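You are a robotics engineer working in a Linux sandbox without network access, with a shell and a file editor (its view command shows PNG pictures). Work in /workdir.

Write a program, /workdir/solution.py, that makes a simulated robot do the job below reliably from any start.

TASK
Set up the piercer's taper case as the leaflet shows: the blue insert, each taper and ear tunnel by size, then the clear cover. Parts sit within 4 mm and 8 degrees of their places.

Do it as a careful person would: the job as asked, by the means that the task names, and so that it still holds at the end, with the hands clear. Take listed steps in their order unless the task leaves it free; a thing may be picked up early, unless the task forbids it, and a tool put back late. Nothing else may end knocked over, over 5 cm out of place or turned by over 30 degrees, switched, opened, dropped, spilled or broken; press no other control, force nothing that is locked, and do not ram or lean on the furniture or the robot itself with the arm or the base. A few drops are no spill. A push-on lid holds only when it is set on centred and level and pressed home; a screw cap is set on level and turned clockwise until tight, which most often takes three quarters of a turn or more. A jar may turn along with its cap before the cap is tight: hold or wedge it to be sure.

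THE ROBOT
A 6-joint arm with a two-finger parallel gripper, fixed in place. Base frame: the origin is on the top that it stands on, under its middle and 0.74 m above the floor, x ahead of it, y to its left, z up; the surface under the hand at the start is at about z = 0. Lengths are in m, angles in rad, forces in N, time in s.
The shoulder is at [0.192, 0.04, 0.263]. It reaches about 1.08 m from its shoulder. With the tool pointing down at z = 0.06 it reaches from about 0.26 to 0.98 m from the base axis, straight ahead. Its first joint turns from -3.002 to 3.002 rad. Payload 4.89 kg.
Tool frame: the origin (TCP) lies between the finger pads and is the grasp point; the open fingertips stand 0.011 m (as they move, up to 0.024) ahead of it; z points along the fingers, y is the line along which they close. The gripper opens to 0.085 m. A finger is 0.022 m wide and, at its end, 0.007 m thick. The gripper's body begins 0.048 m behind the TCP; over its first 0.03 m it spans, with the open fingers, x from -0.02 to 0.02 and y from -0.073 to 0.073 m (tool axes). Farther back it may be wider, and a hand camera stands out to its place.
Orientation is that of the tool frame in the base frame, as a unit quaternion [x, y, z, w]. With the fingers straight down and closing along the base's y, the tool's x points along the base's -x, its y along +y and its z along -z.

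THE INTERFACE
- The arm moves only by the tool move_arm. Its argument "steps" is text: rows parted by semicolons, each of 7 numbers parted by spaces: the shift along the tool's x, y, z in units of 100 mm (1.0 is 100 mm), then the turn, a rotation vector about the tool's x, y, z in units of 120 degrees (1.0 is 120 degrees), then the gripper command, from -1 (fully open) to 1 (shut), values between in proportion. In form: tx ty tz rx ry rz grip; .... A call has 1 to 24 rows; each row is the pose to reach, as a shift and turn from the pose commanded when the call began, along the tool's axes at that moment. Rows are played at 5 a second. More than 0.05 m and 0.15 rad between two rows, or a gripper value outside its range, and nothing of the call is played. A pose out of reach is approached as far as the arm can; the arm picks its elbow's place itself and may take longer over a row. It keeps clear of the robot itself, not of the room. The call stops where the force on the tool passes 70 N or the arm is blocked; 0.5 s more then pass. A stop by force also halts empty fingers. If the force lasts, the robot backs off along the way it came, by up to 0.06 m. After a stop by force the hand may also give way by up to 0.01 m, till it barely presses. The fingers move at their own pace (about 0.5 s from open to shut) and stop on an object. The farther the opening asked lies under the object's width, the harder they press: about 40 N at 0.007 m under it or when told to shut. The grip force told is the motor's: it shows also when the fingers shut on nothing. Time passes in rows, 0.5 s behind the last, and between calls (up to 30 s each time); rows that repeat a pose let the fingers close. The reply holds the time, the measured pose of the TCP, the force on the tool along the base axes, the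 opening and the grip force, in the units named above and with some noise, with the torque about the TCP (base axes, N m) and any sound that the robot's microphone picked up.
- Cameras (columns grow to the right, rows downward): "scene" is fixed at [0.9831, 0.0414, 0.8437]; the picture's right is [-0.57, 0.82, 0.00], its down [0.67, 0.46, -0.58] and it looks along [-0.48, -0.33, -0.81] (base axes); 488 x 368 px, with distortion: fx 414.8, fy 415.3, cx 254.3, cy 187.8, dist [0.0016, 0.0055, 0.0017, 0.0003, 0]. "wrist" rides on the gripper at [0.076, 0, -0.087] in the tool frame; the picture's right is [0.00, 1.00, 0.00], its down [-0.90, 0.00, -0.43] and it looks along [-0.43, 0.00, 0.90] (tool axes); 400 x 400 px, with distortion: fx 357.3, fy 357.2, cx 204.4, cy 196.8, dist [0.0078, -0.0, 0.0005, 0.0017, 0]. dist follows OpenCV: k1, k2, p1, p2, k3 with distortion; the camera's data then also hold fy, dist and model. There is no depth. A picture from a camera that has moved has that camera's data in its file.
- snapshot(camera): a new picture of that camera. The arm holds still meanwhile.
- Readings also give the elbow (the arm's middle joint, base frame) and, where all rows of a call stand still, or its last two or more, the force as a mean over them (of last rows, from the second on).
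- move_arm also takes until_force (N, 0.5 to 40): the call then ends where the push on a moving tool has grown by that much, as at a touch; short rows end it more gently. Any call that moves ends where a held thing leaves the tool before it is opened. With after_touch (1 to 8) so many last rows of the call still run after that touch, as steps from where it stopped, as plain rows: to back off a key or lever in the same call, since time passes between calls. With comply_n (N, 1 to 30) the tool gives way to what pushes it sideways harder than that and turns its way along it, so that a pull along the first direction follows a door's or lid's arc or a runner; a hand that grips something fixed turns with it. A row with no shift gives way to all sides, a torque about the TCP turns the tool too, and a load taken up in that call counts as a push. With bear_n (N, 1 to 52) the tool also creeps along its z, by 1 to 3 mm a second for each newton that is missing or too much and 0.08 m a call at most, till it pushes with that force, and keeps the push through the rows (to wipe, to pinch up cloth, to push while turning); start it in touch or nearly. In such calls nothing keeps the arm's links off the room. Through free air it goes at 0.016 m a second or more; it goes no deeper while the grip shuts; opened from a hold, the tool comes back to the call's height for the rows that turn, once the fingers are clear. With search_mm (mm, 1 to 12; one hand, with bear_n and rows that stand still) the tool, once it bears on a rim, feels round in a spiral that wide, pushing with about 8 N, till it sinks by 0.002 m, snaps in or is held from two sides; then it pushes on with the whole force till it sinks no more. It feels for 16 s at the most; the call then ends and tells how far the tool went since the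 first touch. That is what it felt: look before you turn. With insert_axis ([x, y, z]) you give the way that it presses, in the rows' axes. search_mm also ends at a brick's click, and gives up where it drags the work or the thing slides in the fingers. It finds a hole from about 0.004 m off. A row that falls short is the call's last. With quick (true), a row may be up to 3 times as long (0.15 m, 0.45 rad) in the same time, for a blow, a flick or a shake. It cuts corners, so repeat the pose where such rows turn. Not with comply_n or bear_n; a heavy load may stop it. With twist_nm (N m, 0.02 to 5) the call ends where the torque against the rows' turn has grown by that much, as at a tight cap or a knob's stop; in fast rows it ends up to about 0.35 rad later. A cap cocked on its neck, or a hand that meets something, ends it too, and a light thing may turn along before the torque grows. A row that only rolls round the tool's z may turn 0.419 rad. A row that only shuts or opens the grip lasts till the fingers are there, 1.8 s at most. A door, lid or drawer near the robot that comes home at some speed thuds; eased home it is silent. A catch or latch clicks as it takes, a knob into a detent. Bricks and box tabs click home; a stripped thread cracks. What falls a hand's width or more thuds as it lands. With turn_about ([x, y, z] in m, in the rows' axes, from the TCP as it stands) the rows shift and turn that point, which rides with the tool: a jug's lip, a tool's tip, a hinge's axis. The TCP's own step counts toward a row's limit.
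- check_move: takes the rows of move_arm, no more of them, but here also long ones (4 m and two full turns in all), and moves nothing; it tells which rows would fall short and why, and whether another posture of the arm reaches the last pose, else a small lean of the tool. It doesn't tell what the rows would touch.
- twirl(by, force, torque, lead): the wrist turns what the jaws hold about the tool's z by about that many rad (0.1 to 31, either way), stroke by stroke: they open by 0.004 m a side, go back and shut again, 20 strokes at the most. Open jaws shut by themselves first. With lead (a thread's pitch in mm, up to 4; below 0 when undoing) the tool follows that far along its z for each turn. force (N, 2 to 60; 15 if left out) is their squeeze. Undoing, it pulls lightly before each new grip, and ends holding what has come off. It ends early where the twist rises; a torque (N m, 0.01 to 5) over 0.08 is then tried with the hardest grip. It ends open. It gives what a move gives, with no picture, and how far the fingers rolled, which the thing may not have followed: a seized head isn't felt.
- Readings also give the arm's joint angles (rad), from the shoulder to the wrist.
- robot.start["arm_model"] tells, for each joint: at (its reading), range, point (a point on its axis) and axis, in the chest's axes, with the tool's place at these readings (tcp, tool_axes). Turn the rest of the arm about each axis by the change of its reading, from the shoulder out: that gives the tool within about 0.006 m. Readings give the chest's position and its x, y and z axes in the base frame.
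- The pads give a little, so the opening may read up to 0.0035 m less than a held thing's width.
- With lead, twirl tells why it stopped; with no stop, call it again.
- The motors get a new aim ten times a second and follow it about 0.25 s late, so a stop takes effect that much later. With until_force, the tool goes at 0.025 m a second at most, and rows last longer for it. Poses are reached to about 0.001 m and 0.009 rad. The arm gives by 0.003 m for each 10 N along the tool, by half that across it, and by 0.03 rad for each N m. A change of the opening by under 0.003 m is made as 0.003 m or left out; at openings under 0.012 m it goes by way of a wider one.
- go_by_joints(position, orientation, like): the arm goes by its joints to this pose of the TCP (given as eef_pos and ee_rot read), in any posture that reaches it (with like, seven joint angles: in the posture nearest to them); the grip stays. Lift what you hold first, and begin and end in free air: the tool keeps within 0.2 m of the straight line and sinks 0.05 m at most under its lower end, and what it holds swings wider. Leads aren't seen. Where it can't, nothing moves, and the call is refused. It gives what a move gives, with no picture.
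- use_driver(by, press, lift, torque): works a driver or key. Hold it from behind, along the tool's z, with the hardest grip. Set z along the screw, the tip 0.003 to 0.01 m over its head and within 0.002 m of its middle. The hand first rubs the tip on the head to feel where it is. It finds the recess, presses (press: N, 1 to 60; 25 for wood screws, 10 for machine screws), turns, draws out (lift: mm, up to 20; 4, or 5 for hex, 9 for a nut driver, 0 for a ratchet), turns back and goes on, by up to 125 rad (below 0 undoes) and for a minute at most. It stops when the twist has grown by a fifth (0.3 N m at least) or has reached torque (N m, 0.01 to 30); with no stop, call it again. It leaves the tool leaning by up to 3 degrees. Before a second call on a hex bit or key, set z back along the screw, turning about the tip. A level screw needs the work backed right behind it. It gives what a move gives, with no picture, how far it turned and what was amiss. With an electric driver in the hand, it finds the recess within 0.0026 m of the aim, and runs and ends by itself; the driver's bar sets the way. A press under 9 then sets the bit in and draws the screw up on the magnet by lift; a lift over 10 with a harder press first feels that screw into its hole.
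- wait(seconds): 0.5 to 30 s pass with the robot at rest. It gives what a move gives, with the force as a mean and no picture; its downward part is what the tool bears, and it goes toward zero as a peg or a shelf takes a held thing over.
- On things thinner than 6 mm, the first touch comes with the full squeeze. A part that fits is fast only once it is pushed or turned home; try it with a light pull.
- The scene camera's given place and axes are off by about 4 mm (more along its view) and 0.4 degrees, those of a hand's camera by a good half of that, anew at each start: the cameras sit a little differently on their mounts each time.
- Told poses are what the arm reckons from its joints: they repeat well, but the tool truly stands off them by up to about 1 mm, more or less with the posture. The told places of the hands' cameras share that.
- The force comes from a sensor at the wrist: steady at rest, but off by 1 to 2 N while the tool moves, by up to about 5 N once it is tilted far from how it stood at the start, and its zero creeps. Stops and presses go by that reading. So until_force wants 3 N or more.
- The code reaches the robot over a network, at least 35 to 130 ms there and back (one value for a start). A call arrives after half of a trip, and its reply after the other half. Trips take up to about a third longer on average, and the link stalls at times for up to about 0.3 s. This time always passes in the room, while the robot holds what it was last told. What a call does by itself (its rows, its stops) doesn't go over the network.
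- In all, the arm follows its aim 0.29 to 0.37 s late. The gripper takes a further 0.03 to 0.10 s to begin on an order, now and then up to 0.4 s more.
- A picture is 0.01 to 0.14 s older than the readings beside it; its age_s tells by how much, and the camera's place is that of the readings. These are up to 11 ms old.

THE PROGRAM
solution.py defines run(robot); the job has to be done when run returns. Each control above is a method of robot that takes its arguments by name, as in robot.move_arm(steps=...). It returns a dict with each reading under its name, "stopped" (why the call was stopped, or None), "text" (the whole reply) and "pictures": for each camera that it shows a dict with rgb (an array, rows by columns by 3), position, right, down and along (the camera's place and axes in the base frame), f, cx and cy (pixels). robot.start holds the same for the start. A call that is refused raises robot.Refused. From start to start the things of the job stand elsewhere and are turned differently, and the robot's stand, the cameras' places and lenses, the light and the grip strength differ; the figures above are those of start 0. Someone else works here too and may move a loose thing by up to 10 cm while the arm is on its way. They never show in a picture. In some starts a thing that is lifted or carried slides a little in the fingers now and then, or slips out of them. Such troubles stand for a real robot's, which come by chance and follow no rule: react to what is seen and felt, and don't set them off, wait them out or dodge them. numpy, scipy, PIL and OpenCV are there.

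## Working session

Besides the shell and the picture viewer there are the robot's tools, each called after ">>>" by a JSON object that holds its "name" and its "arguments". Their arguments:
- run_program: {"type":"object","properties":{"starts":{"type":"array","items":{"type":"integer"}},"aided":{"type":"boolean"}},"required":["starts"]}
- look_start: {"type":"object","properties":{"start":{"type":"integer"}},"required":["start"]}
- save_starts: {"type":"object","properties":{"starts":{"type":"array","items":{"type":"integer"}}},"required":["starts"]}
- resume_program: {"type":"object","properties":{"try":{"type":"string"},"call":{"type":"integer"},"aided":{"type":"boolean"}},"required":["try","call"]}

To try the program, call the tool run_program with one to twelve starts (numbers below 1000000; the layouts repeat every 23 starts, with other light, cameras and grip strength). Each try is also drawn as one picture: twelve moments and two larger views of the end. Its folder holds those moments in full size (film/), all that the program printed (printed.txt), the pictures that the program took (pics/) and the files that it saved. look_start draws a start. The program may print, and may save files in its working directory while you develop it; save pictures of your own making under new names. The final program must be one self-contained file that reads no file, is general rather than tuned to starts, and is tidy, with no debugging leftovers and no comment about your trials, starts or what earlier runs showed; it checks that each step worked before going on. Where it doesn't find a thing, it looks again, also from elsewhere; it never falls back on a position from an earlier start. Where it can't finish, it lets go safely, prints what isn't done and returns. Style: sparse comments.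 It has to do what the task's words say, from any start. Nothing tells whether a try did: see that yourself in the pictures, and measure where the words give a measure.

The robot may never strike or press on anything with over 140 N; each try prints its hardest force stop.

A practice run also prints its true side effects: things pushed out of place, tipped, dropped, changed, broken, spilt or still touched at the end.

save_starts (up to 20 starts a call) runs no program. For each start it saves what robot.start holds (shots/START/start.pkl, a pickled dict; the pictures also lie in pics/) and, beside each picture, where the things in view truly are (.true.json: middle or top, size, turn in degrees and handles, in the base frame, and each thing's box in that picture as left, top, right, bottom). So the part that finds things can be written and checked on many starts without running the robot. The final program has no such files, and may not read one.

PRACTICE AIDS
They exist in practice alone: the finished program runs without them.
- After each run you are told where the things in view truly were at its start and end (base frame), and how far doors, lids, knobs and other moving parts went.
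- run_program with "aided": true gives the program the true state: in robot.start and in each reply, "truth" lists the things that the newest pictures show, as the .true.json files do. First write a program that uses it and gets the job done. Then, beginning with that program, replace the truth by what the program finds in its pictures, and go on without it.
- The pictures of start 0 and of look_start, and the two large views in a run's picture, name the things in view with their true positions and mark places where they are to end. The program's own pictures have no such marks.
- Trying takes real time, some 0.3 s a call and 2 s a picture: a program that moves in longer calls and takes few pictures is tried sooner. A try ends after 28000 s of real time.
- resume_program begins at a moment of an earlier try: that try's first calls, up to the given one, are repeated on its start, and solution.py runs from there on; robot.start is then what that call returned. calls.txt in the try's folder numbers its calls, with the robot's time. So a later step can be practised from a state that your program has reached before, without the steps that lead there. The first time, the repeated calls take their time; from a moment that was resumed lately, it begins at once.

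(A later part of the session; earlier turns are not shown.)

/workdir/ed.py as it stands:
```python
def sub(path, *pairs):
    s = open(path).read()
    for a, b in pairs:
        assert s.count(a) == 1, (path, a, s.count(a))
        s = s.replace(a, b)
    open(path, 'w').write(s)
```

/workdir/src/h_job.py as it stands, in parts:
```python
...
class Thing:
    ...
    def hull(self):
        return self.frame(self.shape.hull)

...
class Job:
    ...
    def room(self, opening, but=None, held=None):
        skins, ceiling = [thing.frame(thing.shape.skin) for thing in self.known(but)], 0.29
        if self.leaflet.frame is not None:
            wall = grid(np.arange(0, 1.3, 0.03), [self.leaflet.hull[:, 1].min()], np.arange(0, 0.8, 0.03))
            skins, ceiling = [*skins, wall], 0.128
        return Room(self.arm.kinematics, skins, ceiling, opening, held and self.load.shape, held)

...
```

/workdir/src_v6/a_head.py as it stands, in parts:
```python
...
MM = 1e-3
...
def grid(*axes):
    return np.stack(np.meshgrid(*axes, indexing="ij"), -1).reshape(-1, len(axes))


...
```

>>> {"name": "run_program", "arguments": {"starts": [127,128,129,130,131,132,133,134,135,136,137,138]}}

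```text
start 127: the program ran to its end; ended at 1020 s after 458 calls; force stops 0; side effects: none; picture: runs/030_start127/film.png
truly, at the start (base frame, m): taper case middle [0.521, -0.085, 0.007], turned -106.0 degrees; taper insert middle [0.501, -0.294, 0.008], turned -171.0 degrees; taper middle [0.76, -0.251, 0.041], turned -170.0 degrees; ear tunnel middle [0.27, -0.262, 0.014], turned -19.0 degrees; taper middle [0.715, -0.317, 0.042], turned -170.0 degrees; ear tunnel middle [0.398, -0.041, 0.008], turned -96.0 degrees; taper middle [0.825, -0.298, 0.044], turned -170.0 degrees; ear tunnel middle [0.125, -0.276, 0.008], turned -7.0 degrees; taper middle [0.815, -0.241, 0.045], turned -170.0 degrees; ear tunnel middle [0.236, -0.284, 0.014], turned -164.0 degrees; taper middle [0.77, -0.308, 0.047], turned -170.0 degrees; ear tunnel middle [0.34, -0.253, 0.014], turned -164.0 degrees; taper middle [0.678, -0.058, 0.042], turned -126.0 degrees; ear tunnel middle [0.273, -0.069, 0.008], turned 176.0 degrees; case cover middle [0.294, -0.452, 0.058], turned -88.0 degrees; leaflet middle [0.663, -0.496, 0.133], turned -173.0 degrees
truly, at the end (base frame, m): taper case middle [0.521, -0.086, 0.007], turned -106.0 degrees; taper insert middle [0.542, -0.092, 0.012], turned -107.0 degrees; taper middle [0.568, -0.008, 0.039], turned 39.0 degrees; ear tunnel middle [0.27, -0.262, 0.014], turned -19.0 degrees; taper middle [0.559, -0.039, 0.04], turned -96.0 degrees; ear tunnel middle [0.398, -0.041, 0.008], turned -96.0 degrees; taper middle [0.548, -0.071, 0.042], turned 38.0 degrees; ear tunnel middle [0.125, -0.276, 0.008], turned -7.0 degrees; taper middle [0.539, -0.105, 0.043], turned -96.0 degrees; ear tunnel middle [0.236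, -0.284, 0.014], turned -164.0 degrees; taper middle [1.126, 0.062, 0.011], turned -156.0 degrees; ear tunnel middle [0.34, -0.253, 0.014], turned -164.0 degrees; taper middle [0.517, -0.175, 0.046], turned 111.0 degrees; ear tunnel middle [0.273, -0.069, 0.008], turned 176.0 degrees; case cover middle [0.294, -0.452, 0.058], turned -88.0 degrees; drip board middle [0.28, -0.242, 0.003], turned -164.0 degrees
Trying again, as the load slipped.
Trying again, as the 18 mm taper does not stay in its place.
Trying again, as there is no room for the fingers at the 18 mm taper.
Trying again, as there is no room for the fingers at the 18 mm taper.
Trying again, as there is no room for the fingers at the 18 mm taper.
Trying again, as there is no room for the fingers at the 18 mm taper.
Trying again, as there is no room for the fingers at the 18 mm taper.
Trying again, as there is no room for the fingers at the 18 mm taper.
Trying again, as there is no room for the fingers at the 18 mm taper.
Trying again, as there is no room for the fingers at the 18 mm taper.
Trying again, as there is no room for the fingers at the 18 mm taper.
Trying again, as there is no room for the fingers at the 18 mm taper.
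Trying again, as there is no room for the fingers at the 18 mm taper.
Trying again, as there is no room for the fingers at the 18 mm taper.
Trying again, as there is no room for the fingers at the 18 mm taper.
Trying again, as there is no room for the fingers at the 18 mm taper.
Trying again, as there is no room for the fingers at the 18 mm taper.
Stopped: the 18 mm taper could not be put in.
Not in place: 18 mm taper, 10 mm ear tunnel, 12 mm ear tunnel, 14 mm ear tunnel, 16 mm ear tunnel, 18 mm ear tunnel, 20 mm ear tunnel, cover

start 128: the program ran to its end; ended at 990 s after 516 calls; force stops 0; side effects: none; picture: runs/030_start128/film.png
truly, at the start (base frame, m): taper case middle [0.616, -0.19, 0.007], turned 179.0 degrees; taper insert middle [0.651, -0.338, 0.008], turned -26.0 degrees; taper middle [0.877, -0.246, 0.041], turned 167.0 degrees; ear tunnel middle [0.335, -0.199, 0.014], turned -52.0 degrees; taper middle [0.81, -0.29, 0.042], turned 167.0 degrees; ear tunnel middle [0.422, -0.174, 0.014], turned 76.0 degrees; taper middle [0.919, -0.315, 0.044], turned 167.0 degrees; ear tunnel middle [0.274, -0.279, 0.008], turned 167.0 degrees; taper middle [0.932, -0.258, 0.045], turned 167.0 degrees; ear tunnel middle [0.301, -0.184, 0.014], turned 64.0 degrees; taper middle [0.864, -0.302, 0.047], turned 167.0 degrees; ear tunnel middle [0.459, -0.204, 0.012], turned 152.0 degrees; taper middle [0.751, -0.031, 0.042], turned -7.0 degrees; ear tunnel middle [0.35, -0.126, 0.014], turned 12.0 degrees; case cover middle [0.342, -0.39, 0.058], turned -166.0 degrees; drip board middle [0.378, -0.173, 0.003], turned 165.0 degrees
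truly, at the end (base frame, m): taper case middle [0.617, -0.19, 0.007], turned 178.0 degrees; taper insert middle [0.618, -0.212, 0.012], turned 179.0 degrees; taper middle [0.705, -0.215, 0.039], turned 46.0 degrees; ear tunnel middle [0.706, -0.168, 0.012], turned 21.0 degrees; taper middle [0.673, -0.213, 0.04], turned 46.0 degrees; ear tunnel middle [0.674, -0.168, 0.012], turned 45.0 degrees; taper middle [0.639, -0.213, 0.042], turned 135.0 degrees; ear tunnel middle [0.641, -0.167, 0.012], turned -154.0 degrees; taper middle [0.605, -0.212, 0.043], turned 105.0 degrees; ear tunnel middle [0.606, -0.166, 0.012], turned 60.0 degrees; taper middle [0.568, -0.211, 0.045], turned 75.0 degrees; ear tunnel middle [0.57, -0.165, 0.012], turned -133.0 degrees; taper middle [0.531, -0.209, 0.046], turned -99.0 degrees; ear tunnel middle [0.532, -0.164, 0.012], turned 91.0 degrees; case cover middle [0.619, -0.19, 0.062], turned 178.0 degrees; drying rack middle [0.871, -0.274, 0.009], turned 167.0 degrees
The case is set up.

start 129: the program ran to its end; ended at 1023 s after 527 calls; force stops 0; side effects: none; picture: runs/030_start129/film.png
truly, at the start (base frame, m): taper case middle [0.579, -0.073, 0.007], turned -65.0 degrees; taper insert middle [0.551, -0.332, 0.008], turned -30.0 degrees; taper middle [0.842, -0.174, 0.041], turned 177.0 degrees; ear tunnel middle [0.339, -0.242, 0.014], turned -169.0 degrees; taper middle [0.783, -0.229, 0.042], turned 177.0 degrees; ear tunnel middle [0.435, -0.035, 0.008], turned -107.0 degrees; taper middle [0.894, -0.235, 0.044], turned 177.0 degrees; ear tunnel middle [0.265, -0.061, 0.008], turned -115.0 degrees; taper middle [0.898, -0.178, 0.045], turned 177.0 degrees; ear tunnel middle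 [0.286, -0.253, 0.014], turned -169.0 degrees; taper middle [0.839, -0.232, 0.047], turned 177.0 degrees; ear tunnel middle [0.403, -0.229, 0.014], turned 144.0 degrees; taper middle [0.74, -0.072, 0.042], turned -96.0 degrees; ear tunnel middle [0.357, -0.02, 0.008], turned 37.0 degrees; case cover middle [0.267, -0.399, 0.058], turned 179.0 degrees; drying rack middle [0.84, -0.203, 0.009], turned 177.0 degrees
truly, at the end (base frame, m): taper case middle [0.58, -0.074, 0.007], turned -64.0 degrees; taper insert middle [0.6, -0.066, 0.012], turned -65.0 degrees; taper middle [0.563, 0.014, 0.039], turned -113.0 degrees; ear tunnel middle [0.521, -0.006, 0.012], turned -174.0 degrees; taper middle [0.576, -0.015, 0.04], turned 82.0 degrees; ear tunnel middle [0.534, -0.034, 0.012], turned -156.0 degrees; taper middle [0.591, -0.046, 0.042], turned -98.0 degrees; ear tunnel middle [0.549, -0.065, 0.012], turned 142.0 degrees; taper middle [0.606, -0.077, 0.043], turned -98.0 degrees; ear tunnel middle [0.564, -0.097, 0.012], turned -148.0 degrees; taper middle [0.622, -0.11, 0.045], turned -98.0 degrees; ear tunnel middle [0.579, -0.129, 0.012], turned 114.0 degrees; taper middle [0.637, -0.143, 0.046], turned -10.0 degrees; ear tunnel middle [0.596, -0.163, 0.012], turned 67.0 degrees; case cover middle [0.581, -0.076, 0.062], turned 116.0 degrees; drying rack middle [0.84, -0.203, 0.009], turned 176.0 degrees
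Trying again, as the insert is no longer where it was.
The case is set up.

start 130: the program ran to its end; ended at 1178 s after 585 calls; force stops 0; side effects: none; picture: runs/030_start130/film.png
truly, at the start (base frame, m): taper case middle [0.616, -0.164, 0.007], turned 92.0 degrees; taper insert middle [0.646, -0.329, 0.008], turned 0.0 degrees; taper middle [0.932, -0.189, 0.041], turned 177.0 degrees; ear tunnel middle [0.509, -0.282, 0.008], turned 40.0 degrees; taper middle [0.873, -0.244, 0.042], turned 177.0 degrees; ear tunnel middle [0.497, -0.163, 0.01], turned -23.0 degrees; taper middle [0.984, -0.251, 0.044], turned 177.0 degrees; ear tunnel middle [0.31, -0.299, 0.008], turned 54.0 degrees; taper middle [0.988, -0.193, 0.045], turned 177.0 degrees; ear tunnel middle [0.385, -0.255, 0.014], turned -93.0 degrees; taper middle [0.929, -0.247, 0.047], turned 177.0 degrees; ear tunnel middle [0.473, -0.211, 0.014], turned -58.0 degrees; taper middle [0.843, -0.126, 0.042], turned 117.0 degrees; ear tunnel middle [0.41, -0.146, 0.012], turned 113.0 degrees; case cover middle [0.443, -0.464, 0.058], turned 93.0 degrees; drip board middle [0.412, -0.206, 0.003], turned -174.0 degrees
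truly, at the end (base frame, m): taper case middle [0.615, -0.161, 0.007], turned 93.0 degrees; taper insert middle [0.593, -0.163, 0.012], turned 93.0 degrees; taper middle [0.597, -0.251, 0.039], turned 59.0 degrees; ear tunnel middle [0.642, -0.248, 0.012], turned -151.0 degrees; taper middle [0.595, -0.218, 0.04], turned -105.0 degrees; ear tunnel middle [0.641, -0.216, 0.012], turned -67.0 degrees; taper middle [0.594, -0.185, 0.042], turned 75.0 degrees; ear tunnel middle [0.64, -0.182, 0.012], turned 64.0 degrees; taper middle [0.592, -0.15, 0.043], turned 89.0 degrees; ear tunnel middle [0.638, -0.147, 0.012], turned -106.0 degrees; taper middle [0.592, -0.114, 0.045], turned -10.0 degrees; ear tunnel middle [0.637, -0.111, 0.012], turned -46.0 degrees; taper middle [0.589, -0.076, 0.046], turned 30.0 degrees; ear tunnel middle [0.635, -0.074, 0.012], turned 159.0 degrees; case cover middle [0.385, -0.514, 0.058], turned 95.0 degrees; twine reel middle [0.29, -0.56, 0.03], turned 130.0 degrees
Trying again, as the load slipped.
Trying again, as there is no free way.
Trying again, as there is no free way.
Trying again, as there is no free way.
Trying again, as there is no free way.
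Trying again, as there is no free way.
Trying again, as there is no free way.
Trying again, as there is no free way.
Trying again, as there is no free way.
Trying again, as there is no free way.
Trying again, as there is no free way.
Trying again, as there is no free way.
Trying again, as there is no free way.
Trying again, as there is no free way.
Trying again, as there is no free way.
Trying again, as there is no free way.
Trying again, as there is no free way.
Stopped: the cover could not be put in.
Not in place: cover

start 131: the program ran to its end; ended at 1204 s after 628 calls; force stops 0; side effects: none; picture: runs/030_start131/film.png
truly, at the start (base frame, m): taper case middle [0.564, -0.111, 0.007], turned -89.0 degrees; taper insert middle [0.585, -0.341, 0.008], turned 168.0 degrees; taper middle [0.858, -0.296, 0.041], turned 157.0 degrees; ear tunnel middle [0.35, -0.189, 0.014], turned 76.0 degrees; taper middle [0.784, -0.327, 0.042], turned 157.0 degrees; ear tunnel middle [0.383, -0.079, 0.007], turned 0.0 degrees; taper middle [0.887, -0.371, 0.044], turned 157.0 degrees; ear tunnel middle [0.306, -0.272, 0.008], turned -12.0 degrees; taper middle [0.909, -0.318, 0.045], turned 157.0 degrees; ear tunnel middle [0.288, -0.161, 0.014], turned 46.0 degrees; taper middle [0.835, -0.349, 0.047], turned 157.0 degrees; ear tunnel middle [0.415, -0.177, 0.014], turned 176.0 degrees; taper middle [0.733, -0.122, 0.042], turned 28.0 degrees; ear tunnel middle [0.351, -0.088, 0.013], turned -149.0 degrees; case cover middle [0.309, -0.367, 0.058], turned 1.0 degrees
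truly, at the end (base frame, m): taper case middle [0.564, -0.113, 0.007], turned -89.0 degrees; taper insert middle [0.587, -0.113, 0.012], turned -89.0 degrees; taper middle [0.585, -0.025, 0.039], turned -127.0 degrees; ear tunnel middle [0.538, -0.026, 0.012], turned -104.0 degrees; taper middle [0.586, -0.057, 0.04], turned 67.0 degrees; ear tunnel middle [0.539, -0.058, 0.012], turned -147.0 degrees; taper middle [0.586, -0.091, 0.042], turned -125.0 degrees; ear tunnel middle [0.54, -0.092, 0.012], turned 102.0 degrees; taper middle [0.586, -0.126, 0.043], turned -112.0 degrees; ear tunnel middle [0.541, -0.127, 0.012], turned -38.0 degrees; taper middle [0.587, -0.163, 0.045], turned -112.0 degrees; ear tunnel middle [0.541, -0.162, 0.012], turned -161.0 degrees; taper middle [0.588, -0.199, 0.046], turned 119.0 degrees; ear tunnel middle [0.541, -0.199, 0.012], turned -35.0 degrees; case cover middle [0.563, -0.114, 0.062], turned -89.0 degrees; drip board middle [0.363, -0.147, 0.003], turned 176.0 degrees
Trying again, as the load slipped.
Trying again, as the 20 mm ear tunnel is no longer where it was.
Trying again, as the load slipped.
The case is set up.

start 132: the program ran to its end; ended at 969 s after 515 calls; force stops 0; side effects: none; picture: runs/030_start132/film.png
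truly, at the start (base frame, m): taper case middle [0.646, -0.21, 0.007], turned 171.0 degrees; taper insert middle [0.641, -0.356, 0.008], turned -177.0 degrees; taper middle [0.923, -0.178, 0.041], turned 148.0 degrees; taper middle [0.845, -0.197, 0.042], turned 148.0 degrees; ear tunnel middle [0.47, -0.092, 0.008], turned -87.0 degrees; taper middle [0.939, -0.257, 0.044], turned 148.0 degrees; ear tunnel middle [0.353, -0.058, 0.008], turned -98.0 degrees; taper middle [0.97, -0.208, 0.045], turned 148.0 degrees; ear tunnel middle [0.301, -0.175, 0.008], turned 57.0 degrees; taper middle [0.892, -0.227, 0.047], turned 148.0 degrees; taper middle [0.857, -0.131, 0.048], turned 23.0 degrees; ear tunnel middle [0.393, -0.034, 0.008], turned 21.0 degrees; case cover middle [0.399, -0.403, 0.058], turned 178.0 degrees; drip board middle [0.41, -0.201, 0.003], turned -180.0 degrees; drying rack middle [0.908, -0.202, 0.009], turned 148.0 degrees
truly, at the end (base frame, m): taper case middle [0.642, -0.21, 0.007], turned 171.0 degrees; taper insert middle [0.639, -0.232, 0.012], turned 171.0 degrees; taper middle [0.726, -0.246, 0.039], turned -146.0 degrees; ear tunnel middle [0.733, -0.199, 0.012], turned 7.0 degrees; taper middle [0.693, -0.241, 0.04], turned 33.0 degrees; ear tunnel middle [0.701, -0.194, 0.012], turned -111.0 degrees; taper middle [0.66, -0.235, 0.042], turned -146.0 degrees; ear tunnel middle [0.668, -0.189, 0.012], turned -31.0 degrees; taper middle [0.626, -0.23, 0.043], turned -161.0 degrees; ear tunnel middle [0.633, -0.184, 0.012], turned 168.0 degrees; taper middle [0.59, -0.224, 0.045], turned -116.0 degrees; ear tunnel middle [0.597, -0.179, 0.012], turned 40.0 degrees; taper middle [0.553, -0.219, 0.046], turned 119.0 degrees; ear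 tunnel middle [0.561, -0.173, 0.012], turned 62.0 degrees; case cover middle [0.641, -0.209, 0.062], turned 171.0 degrees; drying rack middle [0.908, -0.202, 0.009], turned 148.0 degrees
The case is set up.

start 133: the program ran to its end; ended at 1168 s after 609 calls; force stops 0; side effects: none; picture: runs/030_start133/film.png
truly, at the start (base frame, m): taper case middle [0.709, -0.142, 0.007], turned 1.0 degrees; taper insert middle [0.687, -0.3, 0.008], turned -176.0 degrees; taper middle [0.944, -0.213, 0.041], turned 179.0 degrees; ear tunnel middle [0.562, -0.201, 0.008], turned 158.0 degrees; taper middle [0.887, -0.27, 0.042], turned 179.0 degrees; ear tunnel middle [0.533, -0.272, 0.008], turned -163.0 degrees; taper middle [0.999, -0.272, 0.044], turned 179.0 degrees; ear tunnel middle [0.34, -0.066, 0.008], turned 20.0 degrees; taper middle [1.0, -0.214, 0.045], turned 179.0 degrees; ear tunnel middle [0.379, -0.197, 0.011], turned 19.0 degrees; taper middle [0.943, -0.271, 0.047], turned 179.0 degrees; ear tunnel middle [0.47, -0.199, 0.011], turned -171.0 degrees; taper middle [0.926, -0.112, 0.042], turned -3.0 degrees; ear tunnel middle [0.403, -0.146, 0.014], turned -121.0 degrees; case cover middle [0.421, -0.386, 0.058], turned -13.0 degrees; drip board middle [0.421, -0.138, 0.003], turned 178.0 degrees
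truly, at the end (base frame, m): taper case middle [0.708, -0.141, 0.007], turned 2.0 degrees; taper insert middle [0.708, -0.12, 0.012], turned 2.0 degrees; taper middle [0.62, -0.123, 0.039], turned -58.0 degrees; ear tunnel middle [0.621, -0.168, 0.012], turned -161.0 degrees; taper middle [0.652, -0.121, 0.04], turned 34.0 degrees; ear tunnel middle [0.653, -0.167, 0.012], turned 110.0 degrees; taper middle [0.686, -0.12, 0.042], turned -13.0 degrees; ear tunnel middle [0.687, -0.165, 0.012], turned -165.0 degrees; taper middle [0.72, -0.119, 0.043], turned 34.0 degrees; ear tunnel middle [0.722, -0.164, 0.012], turned -113.0 degrees; taper middle [0.757, -0.119, 0.045], turned 61.0 degrees; ear tunnel middle [0.758, -0.163, 0.012], turned -13.0 degrees; taper middle [0.793, -0.117, 0.046], turned 85.0 degrees; ear tunnel middle [0.796, -0.162, 0.012], turned -90.0 degrees; case cover middle [0.707, -0.141, 0.062], turned 2.0 degrees; drying rack middle [0.943, -0.242, 0.009], turned 179.0 degrees
Trying again, as the load slipped.
The case is set up.

start 134: the program ran to its end; ended at 1035 s after 543 calls; force stops 0; side effects: none; picture: runs/030_start134/film.png
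truly, at the start (base frame, m): taper case middle [0.648, -0.152, 0.007], turned -60.0 degrees; taper insert middle [0.621, -0.341, 0.008], turned -177.0 degrees; taper middle [0.883, -0.207, 0.041], turned 171.0 degrees; ear tunnel middle [0.413, -0.256, 0.014], turned 179.0 degrees; taper middle [0.818, -0.255, 0.042], turned 171.0 degrees; ear tunnel middle [0.501, -0.16, 0.008], turned -110.0 degrees; taper middle [0.929, -0.273, 0.044], turned 171.0 degrees; ear tunnel middle [0.385, -0.127, 0.008], turned -158.0 degrees; taper middle [0.938, -0.216, 0.045], turned 171.0 degrees; ear tunnel middle [0.39, -0.261, 0.014], turned 46.0 degrees; taper middle [0.874, -0.264, 0.047], turned 171.0 degrees; ear tunnel middle [0.504, -0.231, 0.008], turned -107.0 degrees; taper middle [0.878, -0.135, 0.042], turned -74.0 degrees; ear tunnel middle [0.473, -0.106, 0.008], turned 64.0 degrees; case cover middle [0.349, -0.354, 0.058], turned 179.0 degrees; drip board middle [0.413, -0.229, 0.003], turned 179.0 degrees
truly, at the end (base frame, m): taper case middle [0.65, -0.153, 0.007], turned -60.0 degrees; taper insert middle [0.668, -0.141, 0.012], turned -60.0 degrees; taper middle [0.624, -0.065, 0.039], turned 81.0 degrees; ear tunnel middle [0.585, -0.089, 0.012], turned -73.0 degrees; taper middle [0.64, -0.093, 0.04], turned -99.0 degrees; ear tunnel middle [0.6, -0.116, 0.012], turned 35.0 degrees; taper middle [0.657, -0.122, 0.042], turned -99.0 degrees; ear tunnel middle [0.618, -0.145, 0.012], turned -166.0 degrees; taper middle [0.674, -0.153, 0.043], turned 81.0 degrees; ear tunnel middle [0.635, -0.175, 0.012], turned -178.0 degrees; taper middle [0.693, -0.183, 0.045], turned -99.0 degrees; ear tunnel middle [0.653, -0.207, 0.012], turned -108.0 degrees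; taper middle [0.71, -0.216, 0.046], turned 17.0 degrees; ear tunnel middle [0.672, -0.239, 0.012], turned 99.0 degrees; case cover middle [0.65, -0.154, 0.062], turned 120.0 degrees; drying rack middle [0.878, -0.236, 0.009], turned 171.0 degrees
Trying again, as the 12 mm ear tunnel is no longer where it was.
The case is set up.

start 135: the program ran to its end; ended at 1234 s after 603 calls; force stops 0; side effects: none; picture: runs/030_start135/film.png
truly, at the start (base frame, m): taper case middle [0.497, -0.137, 0.007], turned -83.0 degrees; taper insert middle [0.493, -0.33, 0.008], turned 169.0 degrees; taper middle [0.802, -0.242, 0.041], turned 143.0 degrees; ear tunnel middle [0.198, -0.279, 0.014], turned -167.0 degrees; taper middle [0.722, -0.255, 0.042], turned 143.0 degrees; ear tunnel middle [0.366, -0.132, 0.008], turned -16.0 degrees; taper middle [0.811, -0.322, 0.044], turned 143.0 degrees; ear tunnel middle [0.174, -0.218, 0.011], turned -1.0 degrees; taper middle [0.847, -0.276, 0.045], turned 143.0 degrees; ear tunnel middle [0.136, -0.287, 0.008], turned 145.0 degrees; taper middle [0.767, -0.288, 0.047], turned 143.0 degrees; ear tunnel middle [0.304, -0.255, 0.014], turned -94.0 degrees; taper middle [0.6, -0.034, 0.042], turned 64.0 degrees; ear tunnel middle [0.251, -0.194, 0.012], turned -156.0 degrees; case cover middle [0.248, -0.42, 0.058], turned -179.0 degrees; drip board middle [0.262, -0.252, 0.003], turned 178.0 degrees
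truly, at the end (base frame, m): taper case middle [0.497, -0.137, 0.007], turned -82.0 degrees; taper insert middle [0.519, -0.134, 0.012], turned -83.0 degrees; taper middle [0.508, -0.047, 0.039], turned 61.0 degrees; ear tunnel middle [0.462, -0.053, 0.012], turned -166.0 degrees; taper middle [0.512, -0.079, 0.04], turned -135.0 degrees; ear tunnel middle [0.466, -0.085, 0.012], turned -61.0 degrees; taper middle [0.517, -0.113, 0.042], turned -137.0 degrees; ear tunnel middle [0.47, -0.118, 0.012], turned 162.0 degrees; taper middle [0.52, -0.147, 0.043], turned -138.0 degrees; ear tunnel middle [0.475, -0.152, 0.012], turned -178.0 degrees; taper middle [0.526, -0.183, 0.045], turned -135.0 degrees; ear tunnel middle [0.48, -0.189, 0.012], turned -81.0 degrees; taper middle [0.53, -0.22, 0.046], turned -34.0 degrees; ear tunnel middle [0.486, -0.225, 0.012], turned 132.0 degrees; case cover middle [0.498, -0.138, 0.062], turned 98.0 degrees; leaflet middle [0.684, -0.494, 0.133], turned -176.0 degrees
Trying again, as the insert is no longer where it was.
The case is set up.

start 136: the program ran to its end; ended at 915 s after 492 calls; force stops 0; side effects: none; picture: runs/030_start136/film.png
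truly, at the start (base frame, m): taper case middle [0.609, -0.231, 0.007], turned -179.0 degrees; taper insert middle [0.595, -0.347, 0.008], turned -5.0 degrees; taper middle [0.874, -0.278, 0.041], turned 144.0 degrees; ear tunnel middle [0.38, -0.254, 0.014], turned 51.0 degrees; taper middle [0.795, -0.292, 0.042], turned 144.0 degrees; ear tunnel middle [0.585, -0.009, 0.008], turned -115.0 degrees; taper middle [0.885, -0.358, 0.044], turned 144.0 degrees; ear tunnel middle [0.32, -0.138, 0.008], turned -2.0 degrees; taper middle [0.919, -0.312, 0.045], turned 144.0 degrees; ear tunnel middle [0.213, -0.254, 0.008], turned 110.0 degrees; taper middle [0.84, -0.325, 0.047], turned 144.0 degrees; ear tunnel middle [0.417, -0.271, 0.014], turned -1.0 degrees; taper middle [0.662, -0.024, 0.042], turned -75.0 degrees; ear tunnel middle [0.451, -0.055, 0.008], turned -163.0 degrees; case cover middle [0.32, -0.363, 0.058], turned -178.0 degrees; twine reel middle [0.24, -0.56, 0.03], turned 130.0 degrees
truly, at the end (base frame, m): taper case middle [0.608, -0.232, 0.007], turned -179.0 degrees; taper insert middle [0.608, -0.253, 0.012], turned -179.0 degrees; taper middle [0.697, -0.251, 0.039], turned -141.0 degrees; ear tunnel middle [0.696, -0.206, 0.012], turned 35.0 degrees; taper middle [0.665, -0.252, 0.04], turned 39.0 degrees; ear tunnel middle [0.664, -0.206, 0.012], turned -114.0 degrees; taper middle [0.631, -0.253, 0.042], turned -126.0 degrees; ear tunnel middle [0.63, -0.208, 0.012], turned -52.0 degrees; taper middle [0.595, -0.253, 0.043], turned -125.0 degrees; ear tunnel middle [0.595, -0.208, 0.012], turned 112.0 degrees; taper middle [0.559, -0.254, 0.045], turned -125.0 degrees; ear tunnel middle [0.559, -0.208, 0.012], turned -25.0 degrees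; taper middle [0.523, -0.254, 0.046], turned 15.0 degrees; ear tunnel middle [0.522, -0.209, 0.012], turned -127.0 degrees; case cover middle [0.609, -0.231, 0.062], turned -179.0 degrees; drying rack middle [0.857, -0.302, 0.009], turned 144.0 degrees
The case is set up.

start 137: the program ran to its end; ended at 1167 s after 580 calls; force stops 0; side effects: none; picture: runs/030_start137/film.png
truly, at the start (base frame, m): taper case middle [0.684, -0.134, 0.007], turned 45.0 degrees; taper insert middle [0.691, -0.335, 0.008], turned 13.0 degrees; taper middle [0.923, -0.269, 0.041], turned -167.0 degrees; ear tunnel middle [0.46, -0.228, 0.014], turned 180.0 degrees; taper middle [0.882, -0.339, 0.042], turned -167.0 degrees; ear tunnel middle [0.499, -0.119, 0.008], turned -110.0 degrees; taper middle [0.991, -0.313, 0.044], turned -167.0 degrees; ear tunnel middle [0.412, -0.062, 0.008], turned 17.0 degrees; taper middle [0.977, -0.257, 0.045], turned -167.0 degrees; ear tunnel middle [0.386, -0.229, 0.014], turned -164.0 degrees; taper middle [0.936, -0.326, 0.047], turned -167.0 degrees; ear tunnel middle [0.514, -0.228, 0.014], turned 180.0 degrees; taper middle [0.864, -0.091, 0.042], turned 83.0 degrees; ear tunnel middle [0.513, -0.057, 0.008], turned 8.0 degrees; case cover middle [0.424, -0.335, 0.058], turned 178.0 degrees; drip board middle [0.46, -0.201, 0.003], turned 180.0 degrees
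truly, at the end (base frame, m): taper case middle [0.683, -0.136, 0.007], turned 45.0 degrees; taper insert middle [0.668, -0.12, 0.012], turned 45.0 degrees; taper middle [0.606, -0.182, 0.039], turned 178.0 degrees; ear tunnel middle [0.637, -0.215, 0.012], turned 97.0 degrees; taper middle [0.628, -0.16, 0.04], turned 87.0 degrees; ear tunnel middle [0.66, -0.193, 0.012], turned -154.0 degrees; taper middle [0.652, -0.136, 0.042], turned 42.0 degrees; ear tunnel middle [0.684, -0.169, 0.012], turned -36.0 degrees; taper middle [0.678, -0.111, 0.043], turned 73.0 degrees; ear tunnel middle [0.709, -0.144, 0.012], turned 67.0 degrees; taper middle [0.703, -0.085, 0.045], turned 28.0 degrees; ear tunnel middle [0.734, -0.118, 0.012], turned 110.0 degrees; taper middle [0.729, -0.059, 0.046], turned -8.0 degrees; ear tunnel middle [0.761, -0.092, 0.012], turned 13.0 degrees; case cover middle [0.682, -0.136, 0.062], turned -135.0 degrees; drying rack middle [0.93, -0.298, 0.009], turned -167.0 degrees
The case is set up.

start 138: the program ran to its end; ended at 955 s after 515 calls; force stops 0; side effects: none; picture: runs/030_start138/film.png
truly, at the start (base frame, m): taper case middle [0.568, -0.205, 0.007], turned 174.0 degrees; taper insert middle [0.553, -0.331, 0.008], turned 173.0 degrees; taper middle [0.826, -0.278, 0.041], turned 180.0 degrees; ear tunnel middle [0.316, -0.253, 0.014], turned 177.0 degrees; taper middle [0.77, -0.336, 0.042], turned 180.0 degrees; ear tunnel middle [0.391, -0.222, 0.014], turned 112.0 degrees; taper middle [0.882, -0.336, 0.044], turned 180.0 degrees; ear tunnel middle [0.256, -0.073, 0.008], turned -42.0 degrees; taper middle [0.882, -0.278, 0.045], turned 180.0 degrees; ear tunnel middle [0.253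, -0.284, 0.011], turned -114.0 degrees; taper middle [0.826, -0.336, 0.047], turned 180.0 degrees; ear tunnel middle [0.398, -0.136, 0.008], turned -43.0 degrees; taper middle [0.607, -0.085, 0.042], turned 74.0 degrees; ear tunnel middle [0.431, -0.056, 0.008], turned -114.0 degrees; case cover middle [0.269, -0.367, 0.058], turned 179.0 degrees; twine reel middle [0.19, -0.56, 0.03], turned 130.0 degrees
truly, at the end (base frame, m): taper case middle [0.568, -0.205, 0.007], turned 174.0 degrees; taper insert middle [0.566, -0.228, 0.012], turned 174.0 degrees; taper middle [0.654, -0.237, 0.039], turned -51.0 degrees; ear tunnel middle [0.657, -0.19, 0.012], turned -23.0 degrees; taper middle [0.622, -0.233, 0.04], turned -51.0 degrees; ear tunnel middle [0.626, -0.187, 0.012], turned 77.0 degrees; taper middle [0.588, -0.23, 0.042], turned -51.0 degrees; ear tunnel middle [0.592, -0.183, 0.012], turned 32.0 degrees; taper middle [0.553, -0.227, 0.043], turned 85.0 degrees; ear tunnel middle [0.557, -0.18, 0.012], turned 38.0 degrees; taper middle [0.517, -0.224, 0.045], turned 84.0 degrees; ear tunnel middle [0.521, -0.176, 0.012], turned -24.0 degrees; taper middle [0.48, -0.22, 0.046], turned -20.0 degrees; ear tunnel middle [0.484, -0.172, 0.012], turned -85.0 degrees; case cover middle [0.569, -0.205, 0.062], turned 174.0 degrees; drying rack middle [0.826, -0.307, 0.009], turned 180.0 degrees
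The case is set up.
```

View /workdir/runs/030_start127/film.png

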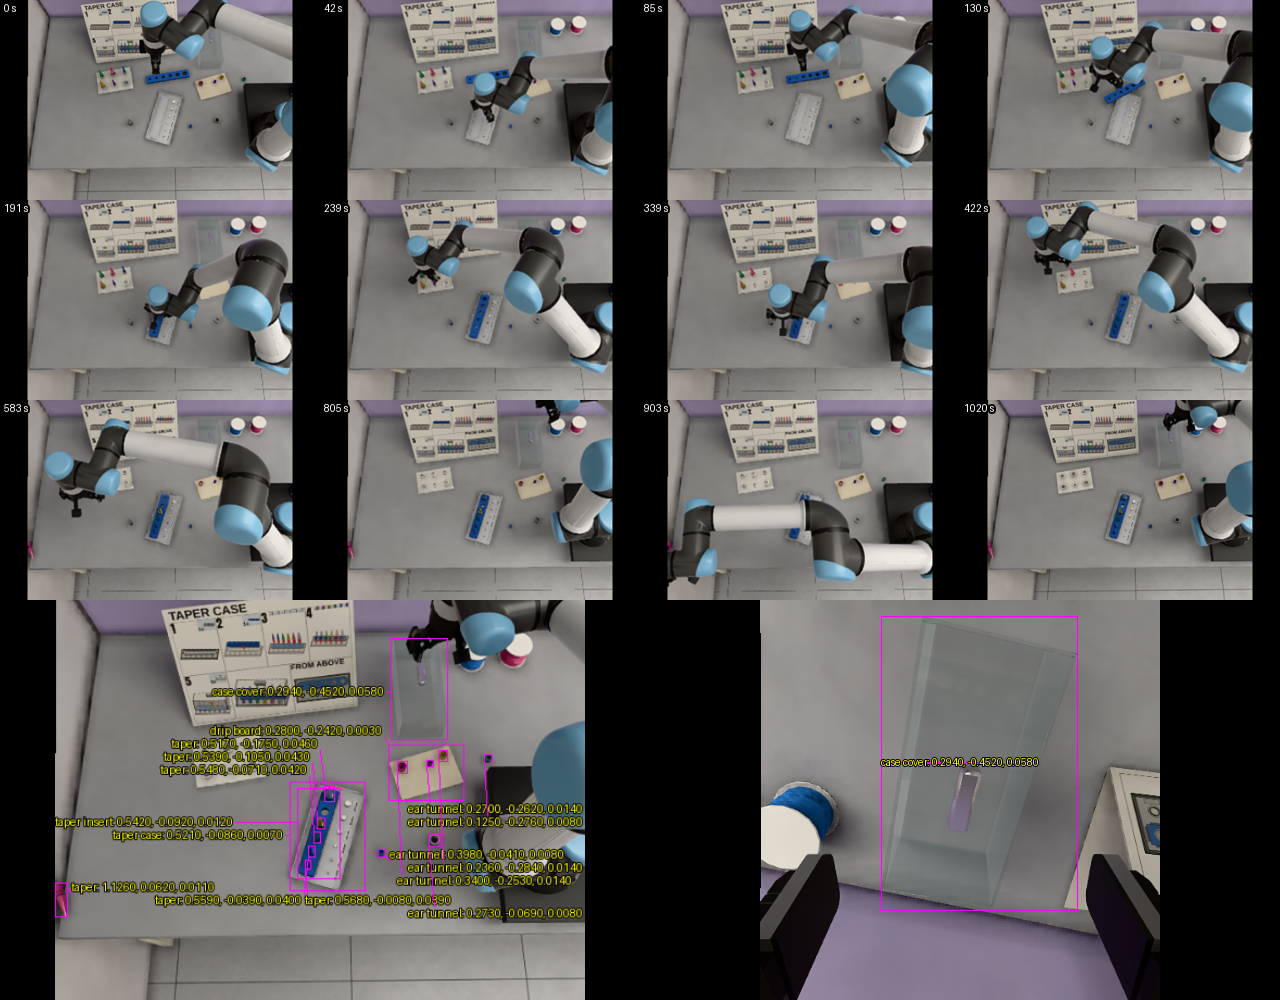

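View /workdir/runs/030_start130/film.png

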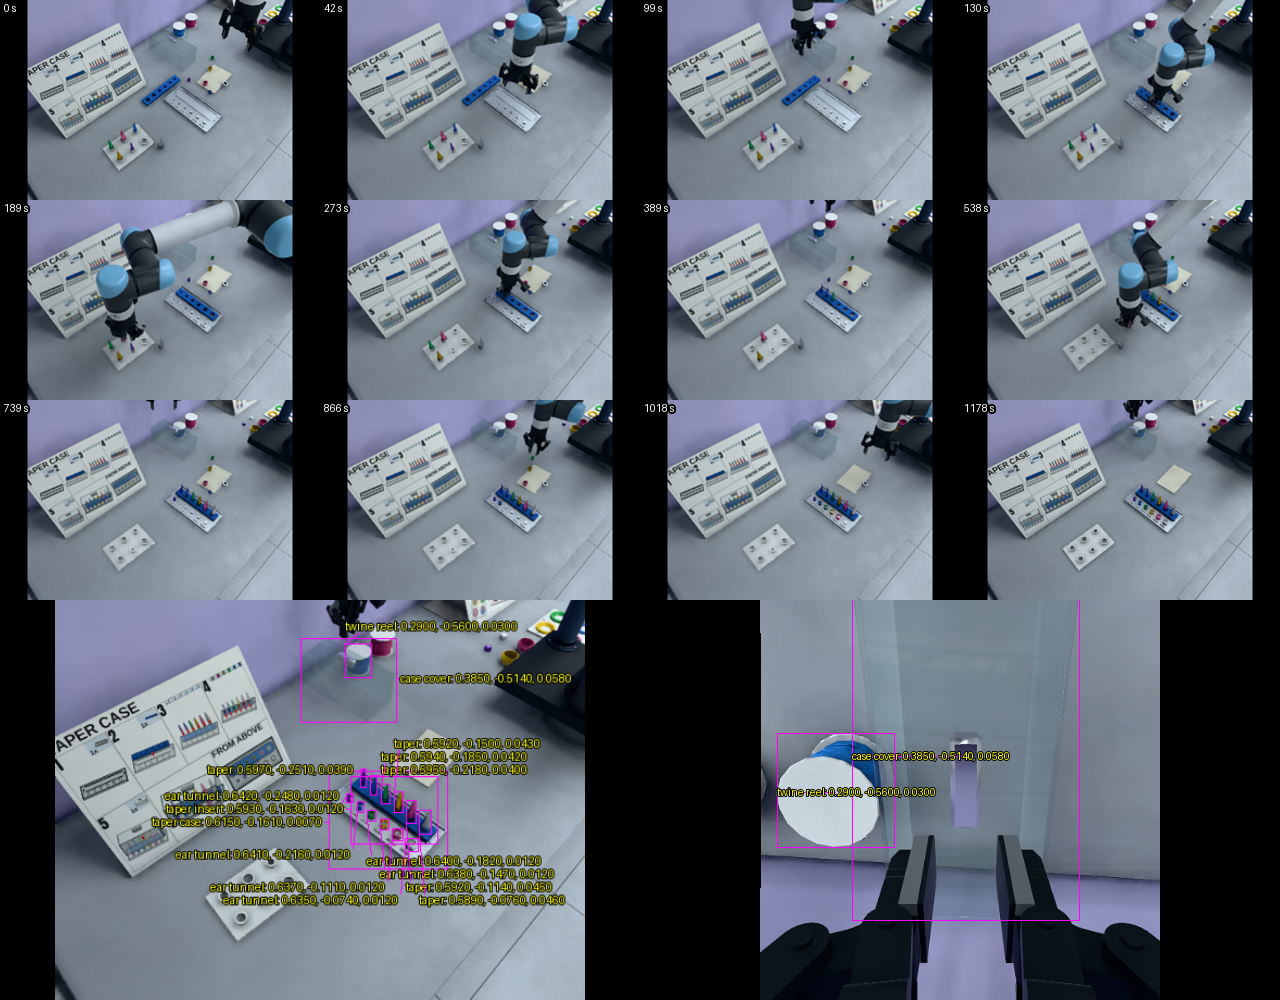

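```bash
cd /workdir; ls runs/030_start127 runs/030_start127/pics | head -20; head -3 runs/030_start127/calls.txt | cut -c1-200; grep -n "left the tool" runs/030_start127/calls.txt runs/030_start130/calls.txt | cut -c1-250
```

```text
runs/030_start127:
calls.txt
film
film.png
pics
printed.txt
solution.py

runs/030_start127/pics:
000_scene.json
000_scene.png
000_wrist.json
000_wrist.png
002_wrist.json
002_wrist.png
005_wrist.json
005_wrist.png
007_wrist.json
007_wrist.png
009_wrist.json
1 3.8 s move_arm
2 3.9 s snapshot
3 6.1 s move_arm
```

```bash
cd /workdir && python3 - <<'EOF'
from ed import sub
sub('src/h_job.py',
('''            wall = grid(np.arange(0, 1.3, 0.03), [self.leaflet.hull[:, 1].min()], np.arange(0, 0.8, 0.03))
''','''            blocks = [thing.hull for thing in self.things if thing.frame is not None and not thing.shape.round]
            back = np.concatenate(blocks)[:, 1].min() - 5 * MM
            wall = grid(np.arange(0, 1.3, 0.03), [back], np.arange(0, 0.8, 0.03))
'''))
EOF
./build.sh; sed -n 170,260p runs/030_start127/calls.txt | awk '{printf "%s:%s%s ", $1,$2,substr($4,1,1)}'
```

```text
1653 solution.py
170:345.8s 171:349.7m 172:349.8s 173:353.1m 174:353.2s 175:357.0m 176:357.1s 177:361.0m 178:361.0s 179:365.4m 180:365.5s 181:369.8m 182:371.5m 183:371.6s 184:373.4m 185:377.6m 186:379.1m 187:381.4m 188:383.6m 189:385.7m 190:387.9m 191:390.1m 192:391.2m 193:391.3s 194:393.8m 195:393.8s 196:396.5m 197:399.4m 198:401.0m 199:402.6m 200:406.9m 201:406.9s 202:410.8m 203:411.1s 204:414.5m 205:414.6s 206:417.8m 207:417.9s 208:421.7m 209:421.8s 210:425.7m 211:425.8s 212:429.9m 213:430.0s 214:434.7m 215:436.2m 216:436.3s 217:438.1m 218:442.5m 219:444.0m 220:446.3m 221:448.4m 222:450.6m 223:451.8m 224:452.0s 225:454.4m 226:454.5s 227:457.1m 228:460.3m 229:461.8m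 230:463.4m 231:467.3m 232:467.4s 233:471.2m 234:471.3s 235:475.2m 236:475.3s 237:478.2m 238:478.3s 239:482.2m 240:482.3s 241:486.2m 242:486.3s 243:490.3m 244:490.4s 245:494.9m 246:496.2m 247:496.3s 248:498.1m 249:502.7m 250:504.2m 251:506.4m 252:508.6m 253:510.8m 254:510.9s 255:512.7m 256:512.8s 257:515.4m 258:518.0m 259:519.6m 260:521.2m 
```

>>> {"name": "run_program", "arguments": {"starts": [127,130], "aided": true}}

```text
start 127: the program ran to its end; ended at 999 s after 504 calls; force stops 0; side effects: none; picture: runs/031_start127/film.png
truly, at the start (base frame, m): taper case middle [0.521, -0.085, 0.007], turned -106.0 degrees; taper insert middle [0.501, -0.294, 0.008], turned -171.0 degrees; taper middle [0.76, -0.251, 0.041], turned -170.0 degrees; ear tunnel middle [0.27, -0.262, 0.014], turned -19.0 degrees; taper middle [0.715, -0.317, 0.042], turned -170.0 degrees; ear tunnel middle [0.398, -0.041, 0.008], turned -96.0 degrees; taper middle [0.825, -0.298, 0.044], turned -170.0 degrees; ear tunnel middle [0.125, -0.276, 0.008], turned -7.0 degrees; taper middle [0.815, -0.241, 0.045], turned -170.0 degrees; ear tunnel middle [0.236, -0.284, 0.014], turned -164.0 degrees; taper middle [0.77, -0.308, 0.047], turned -170.0 degrees; ear tunnel middle [0.34, -0.253, 0.014], turned -164.0 degrees; taper middle [0.678, -0.058, 0.042], turned -126.0 degrees; ear tunnel middle [0.273, -0.069, 0.008], turned 176.0 degrees; case cover middle [0.294, -0.452, 0.058], turned -88.0 degrees; leaflet middle [0.663, -0.496, 0.133], turned -173.0 degrees
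truly, at the end (base frame, m): taper case middle [0.522, -0.084, 0.007], turned -106.0 degrees; taper insert middle [0.543, -0.09, 0.012], turned -106.0 degrees; taper middle [0.568, -0.005, 0.039], turned -67.0 degrees; ear tunnel middle [0.524, 0.008, 0.012], turned -51.0 degrees; taper middle [0.559, -0.035, 0.04], turned -96.0 degrees; ear tunnel middle [0.515, -0.023, 0.012], turned -112.0 degrees; taper middle [0.549, -0.069, 0.042], turned -67.0 degrees; ear tunnel middle [0.504, -0.056, 0.012], turned 21.0 degrees; taper middle [0.539, -0.102, 0.043], turned 98.0 degrees; ear tunnel middle [0.496, -0.089, 0.012], turned -159.0 degrees; taper middle [0.529, -0.137, 0.045], turned -82.0 degrees; ear tunnel middle [0.486, -0.124, 0.012], turned 171.0 degrees; taper middle [0.518, -0.172, 0.046], turned -38.0 degrees; ear tunnel middle [0.474, -0.159, 0.012], turned 35.0 degrees; case cover middle [0.523, -0.083, 0.062], turned -106.0 degrees; drip board middle [0.28, -0.242, 0.003], turned -164.0 degrees
The case is set up.

start 130: the program ran to its end; ended at 1179 s after 593 calls; force stops 0; side effects: none; picture: runs/031_start130/film.png
truly, at the start (base frame, m): taper case middle [0.616, -0.164, 0.007], turned 92.0 degrees; taper insert middle [0.646, -0.329, 0.008], turned 0.0 degrees; taper middle [0.932, -0.189, 0.041], turned 177.0 degrees; ear tunnel middle [0.509, -0.282, 0.008], turned 40.0 degrees; taper middle [0.873, -0.244, 0.042], turned 177.0 degrees; ear tunnel middle [0.497, -0.163, 0.01], turned -23.0 degrees; taper middle [0.984, -0.251, 0.044], turned 177.0 degrees; ear tunnel middle [0.31, -0.299, 0.008], turned 54.0 degrees; taper middle [0.988, -0.193, 0.045], turned 177.0 degrees; ear tunnel middle [0.385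, -0.255, 0.014], turned -93.0 degrees; taper middle [0.929, -0.247, 0.047], turned 177.0 degrees; ear tunnel middle [0.473, -0.211, 0.014], turned -58.0 degrees; taper middle [0.843, -0.126, 0.042], turned 117.0 degrees; ear tunnel middle [0.41, -0.146, 0.012], turned 113.0 degrees; case cover middle [0.443, -0.464, 0.058], turned 93.0 degrees; drip board middle [0.412, -0.206, 0.003], turned -174.0 degrees
truly, at the end (base frame, m): taper case middle [0.614, -0.16, 0.007], turned 93.0 degrees; taper insert middle [0.593, -0.162, 0.012], turned 93.0 degrees; taper middle [0.596, -0.249, 0.039], turned 59.0 degrees; ear tunnel middle [0.643, -0.247, 0.012], turned -145.0 degrees; taper middle [0.595, -0.218, 0.04], turned -99.0 degrees; ear tunnel middle [0.64, -0.215, 0.012], turned -35.0 degrees; taper middle [0.594, -0.183, 0.042], turned 75.0 degrees; ear tunnel middle [0.64, -0.181, 0.012], turned 81.0 degrees; taper middle [0.592, -0.148, 0.043], turned -88.0 degrees; ear tunnel middle [0.638, -0.147, 0.012], turned -67.0 degrees; taper middle [0.59, -0.114, 0.045], turned 84.0 degrees; ear tunnel middle [0.637, -0.11, 0.012], turned -31.0 degrees; taper middle [0.588, -0.076, 0.046], turned 30.0 degrees; ear tunnel middle [0.635, -0.073, 0.012], turned -126.0 degrees; case cover middle [0.614, -0.159, 0.062], turned 93.0 degrees; drip board middle [0.412, -0.206, 0.003], turned -174.0 degrees
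Trying again, as the load slipped.
Trying again, as the load slipped.
Trying again, as the load slipped.
The case is set up.
```

```bash
cd /workdir && grep -h "TRUTH cover\|install cover\|way" runs/031_start130/log.txt | tail -4 | cut -c1-150; cat > mont.py <<'EOF'
import sys,glob,cv2,numpy as np
d,a,b=sys.argv[1],int(sys.argv[2]),int(sys.argv[3]); n=int(sys.argv[4]) if len(sys.argv)>4 else 7; s=1400//n
F=[f for f in sorted(glob.glob(f'/workdir/runs/{d}/pics/*_wrist.png')) if a<=int(f.split('/')[-1].split('_')[0])<=b]
I=[]
for f in F:
    im=cv2.resize(cv2.imread(f),(s,s),interpolation=cv2.INTER_AREA); cv2.putText(im,f.split('/')[-1].split('_')[0],(3,15),0,.5,(0,255,255),2); I.append(im)
I+=[I[0]*0]*(-len(I)%n)
cv2.imwrite('/workdir/m.png',np.vstack([np.hstack(I[i:i+n]) for i in range(0,len(I),n)]))
EOF
python3 mont.py 030_start127 200 290
```

```text
[503]  way (3, 'level 55')
[524]   way (2, 'level 105')
[555] install cover t=1104.8 cpu=66
[568]   way (2, 'level 105')
```

View /workdir/m.png

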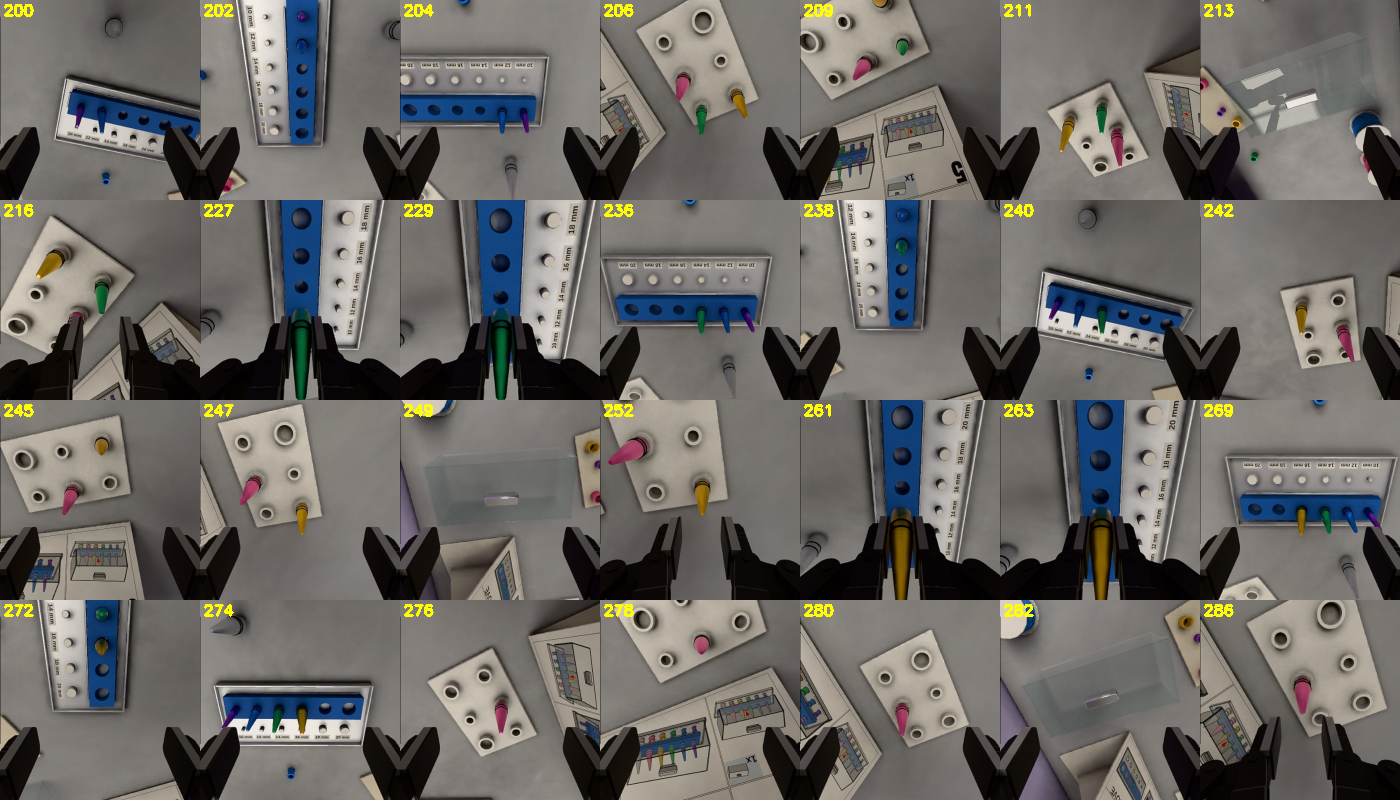

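```bash
cd /workdir && python3 mont.py 030_start127 286 375
```

```text
(no output)
```

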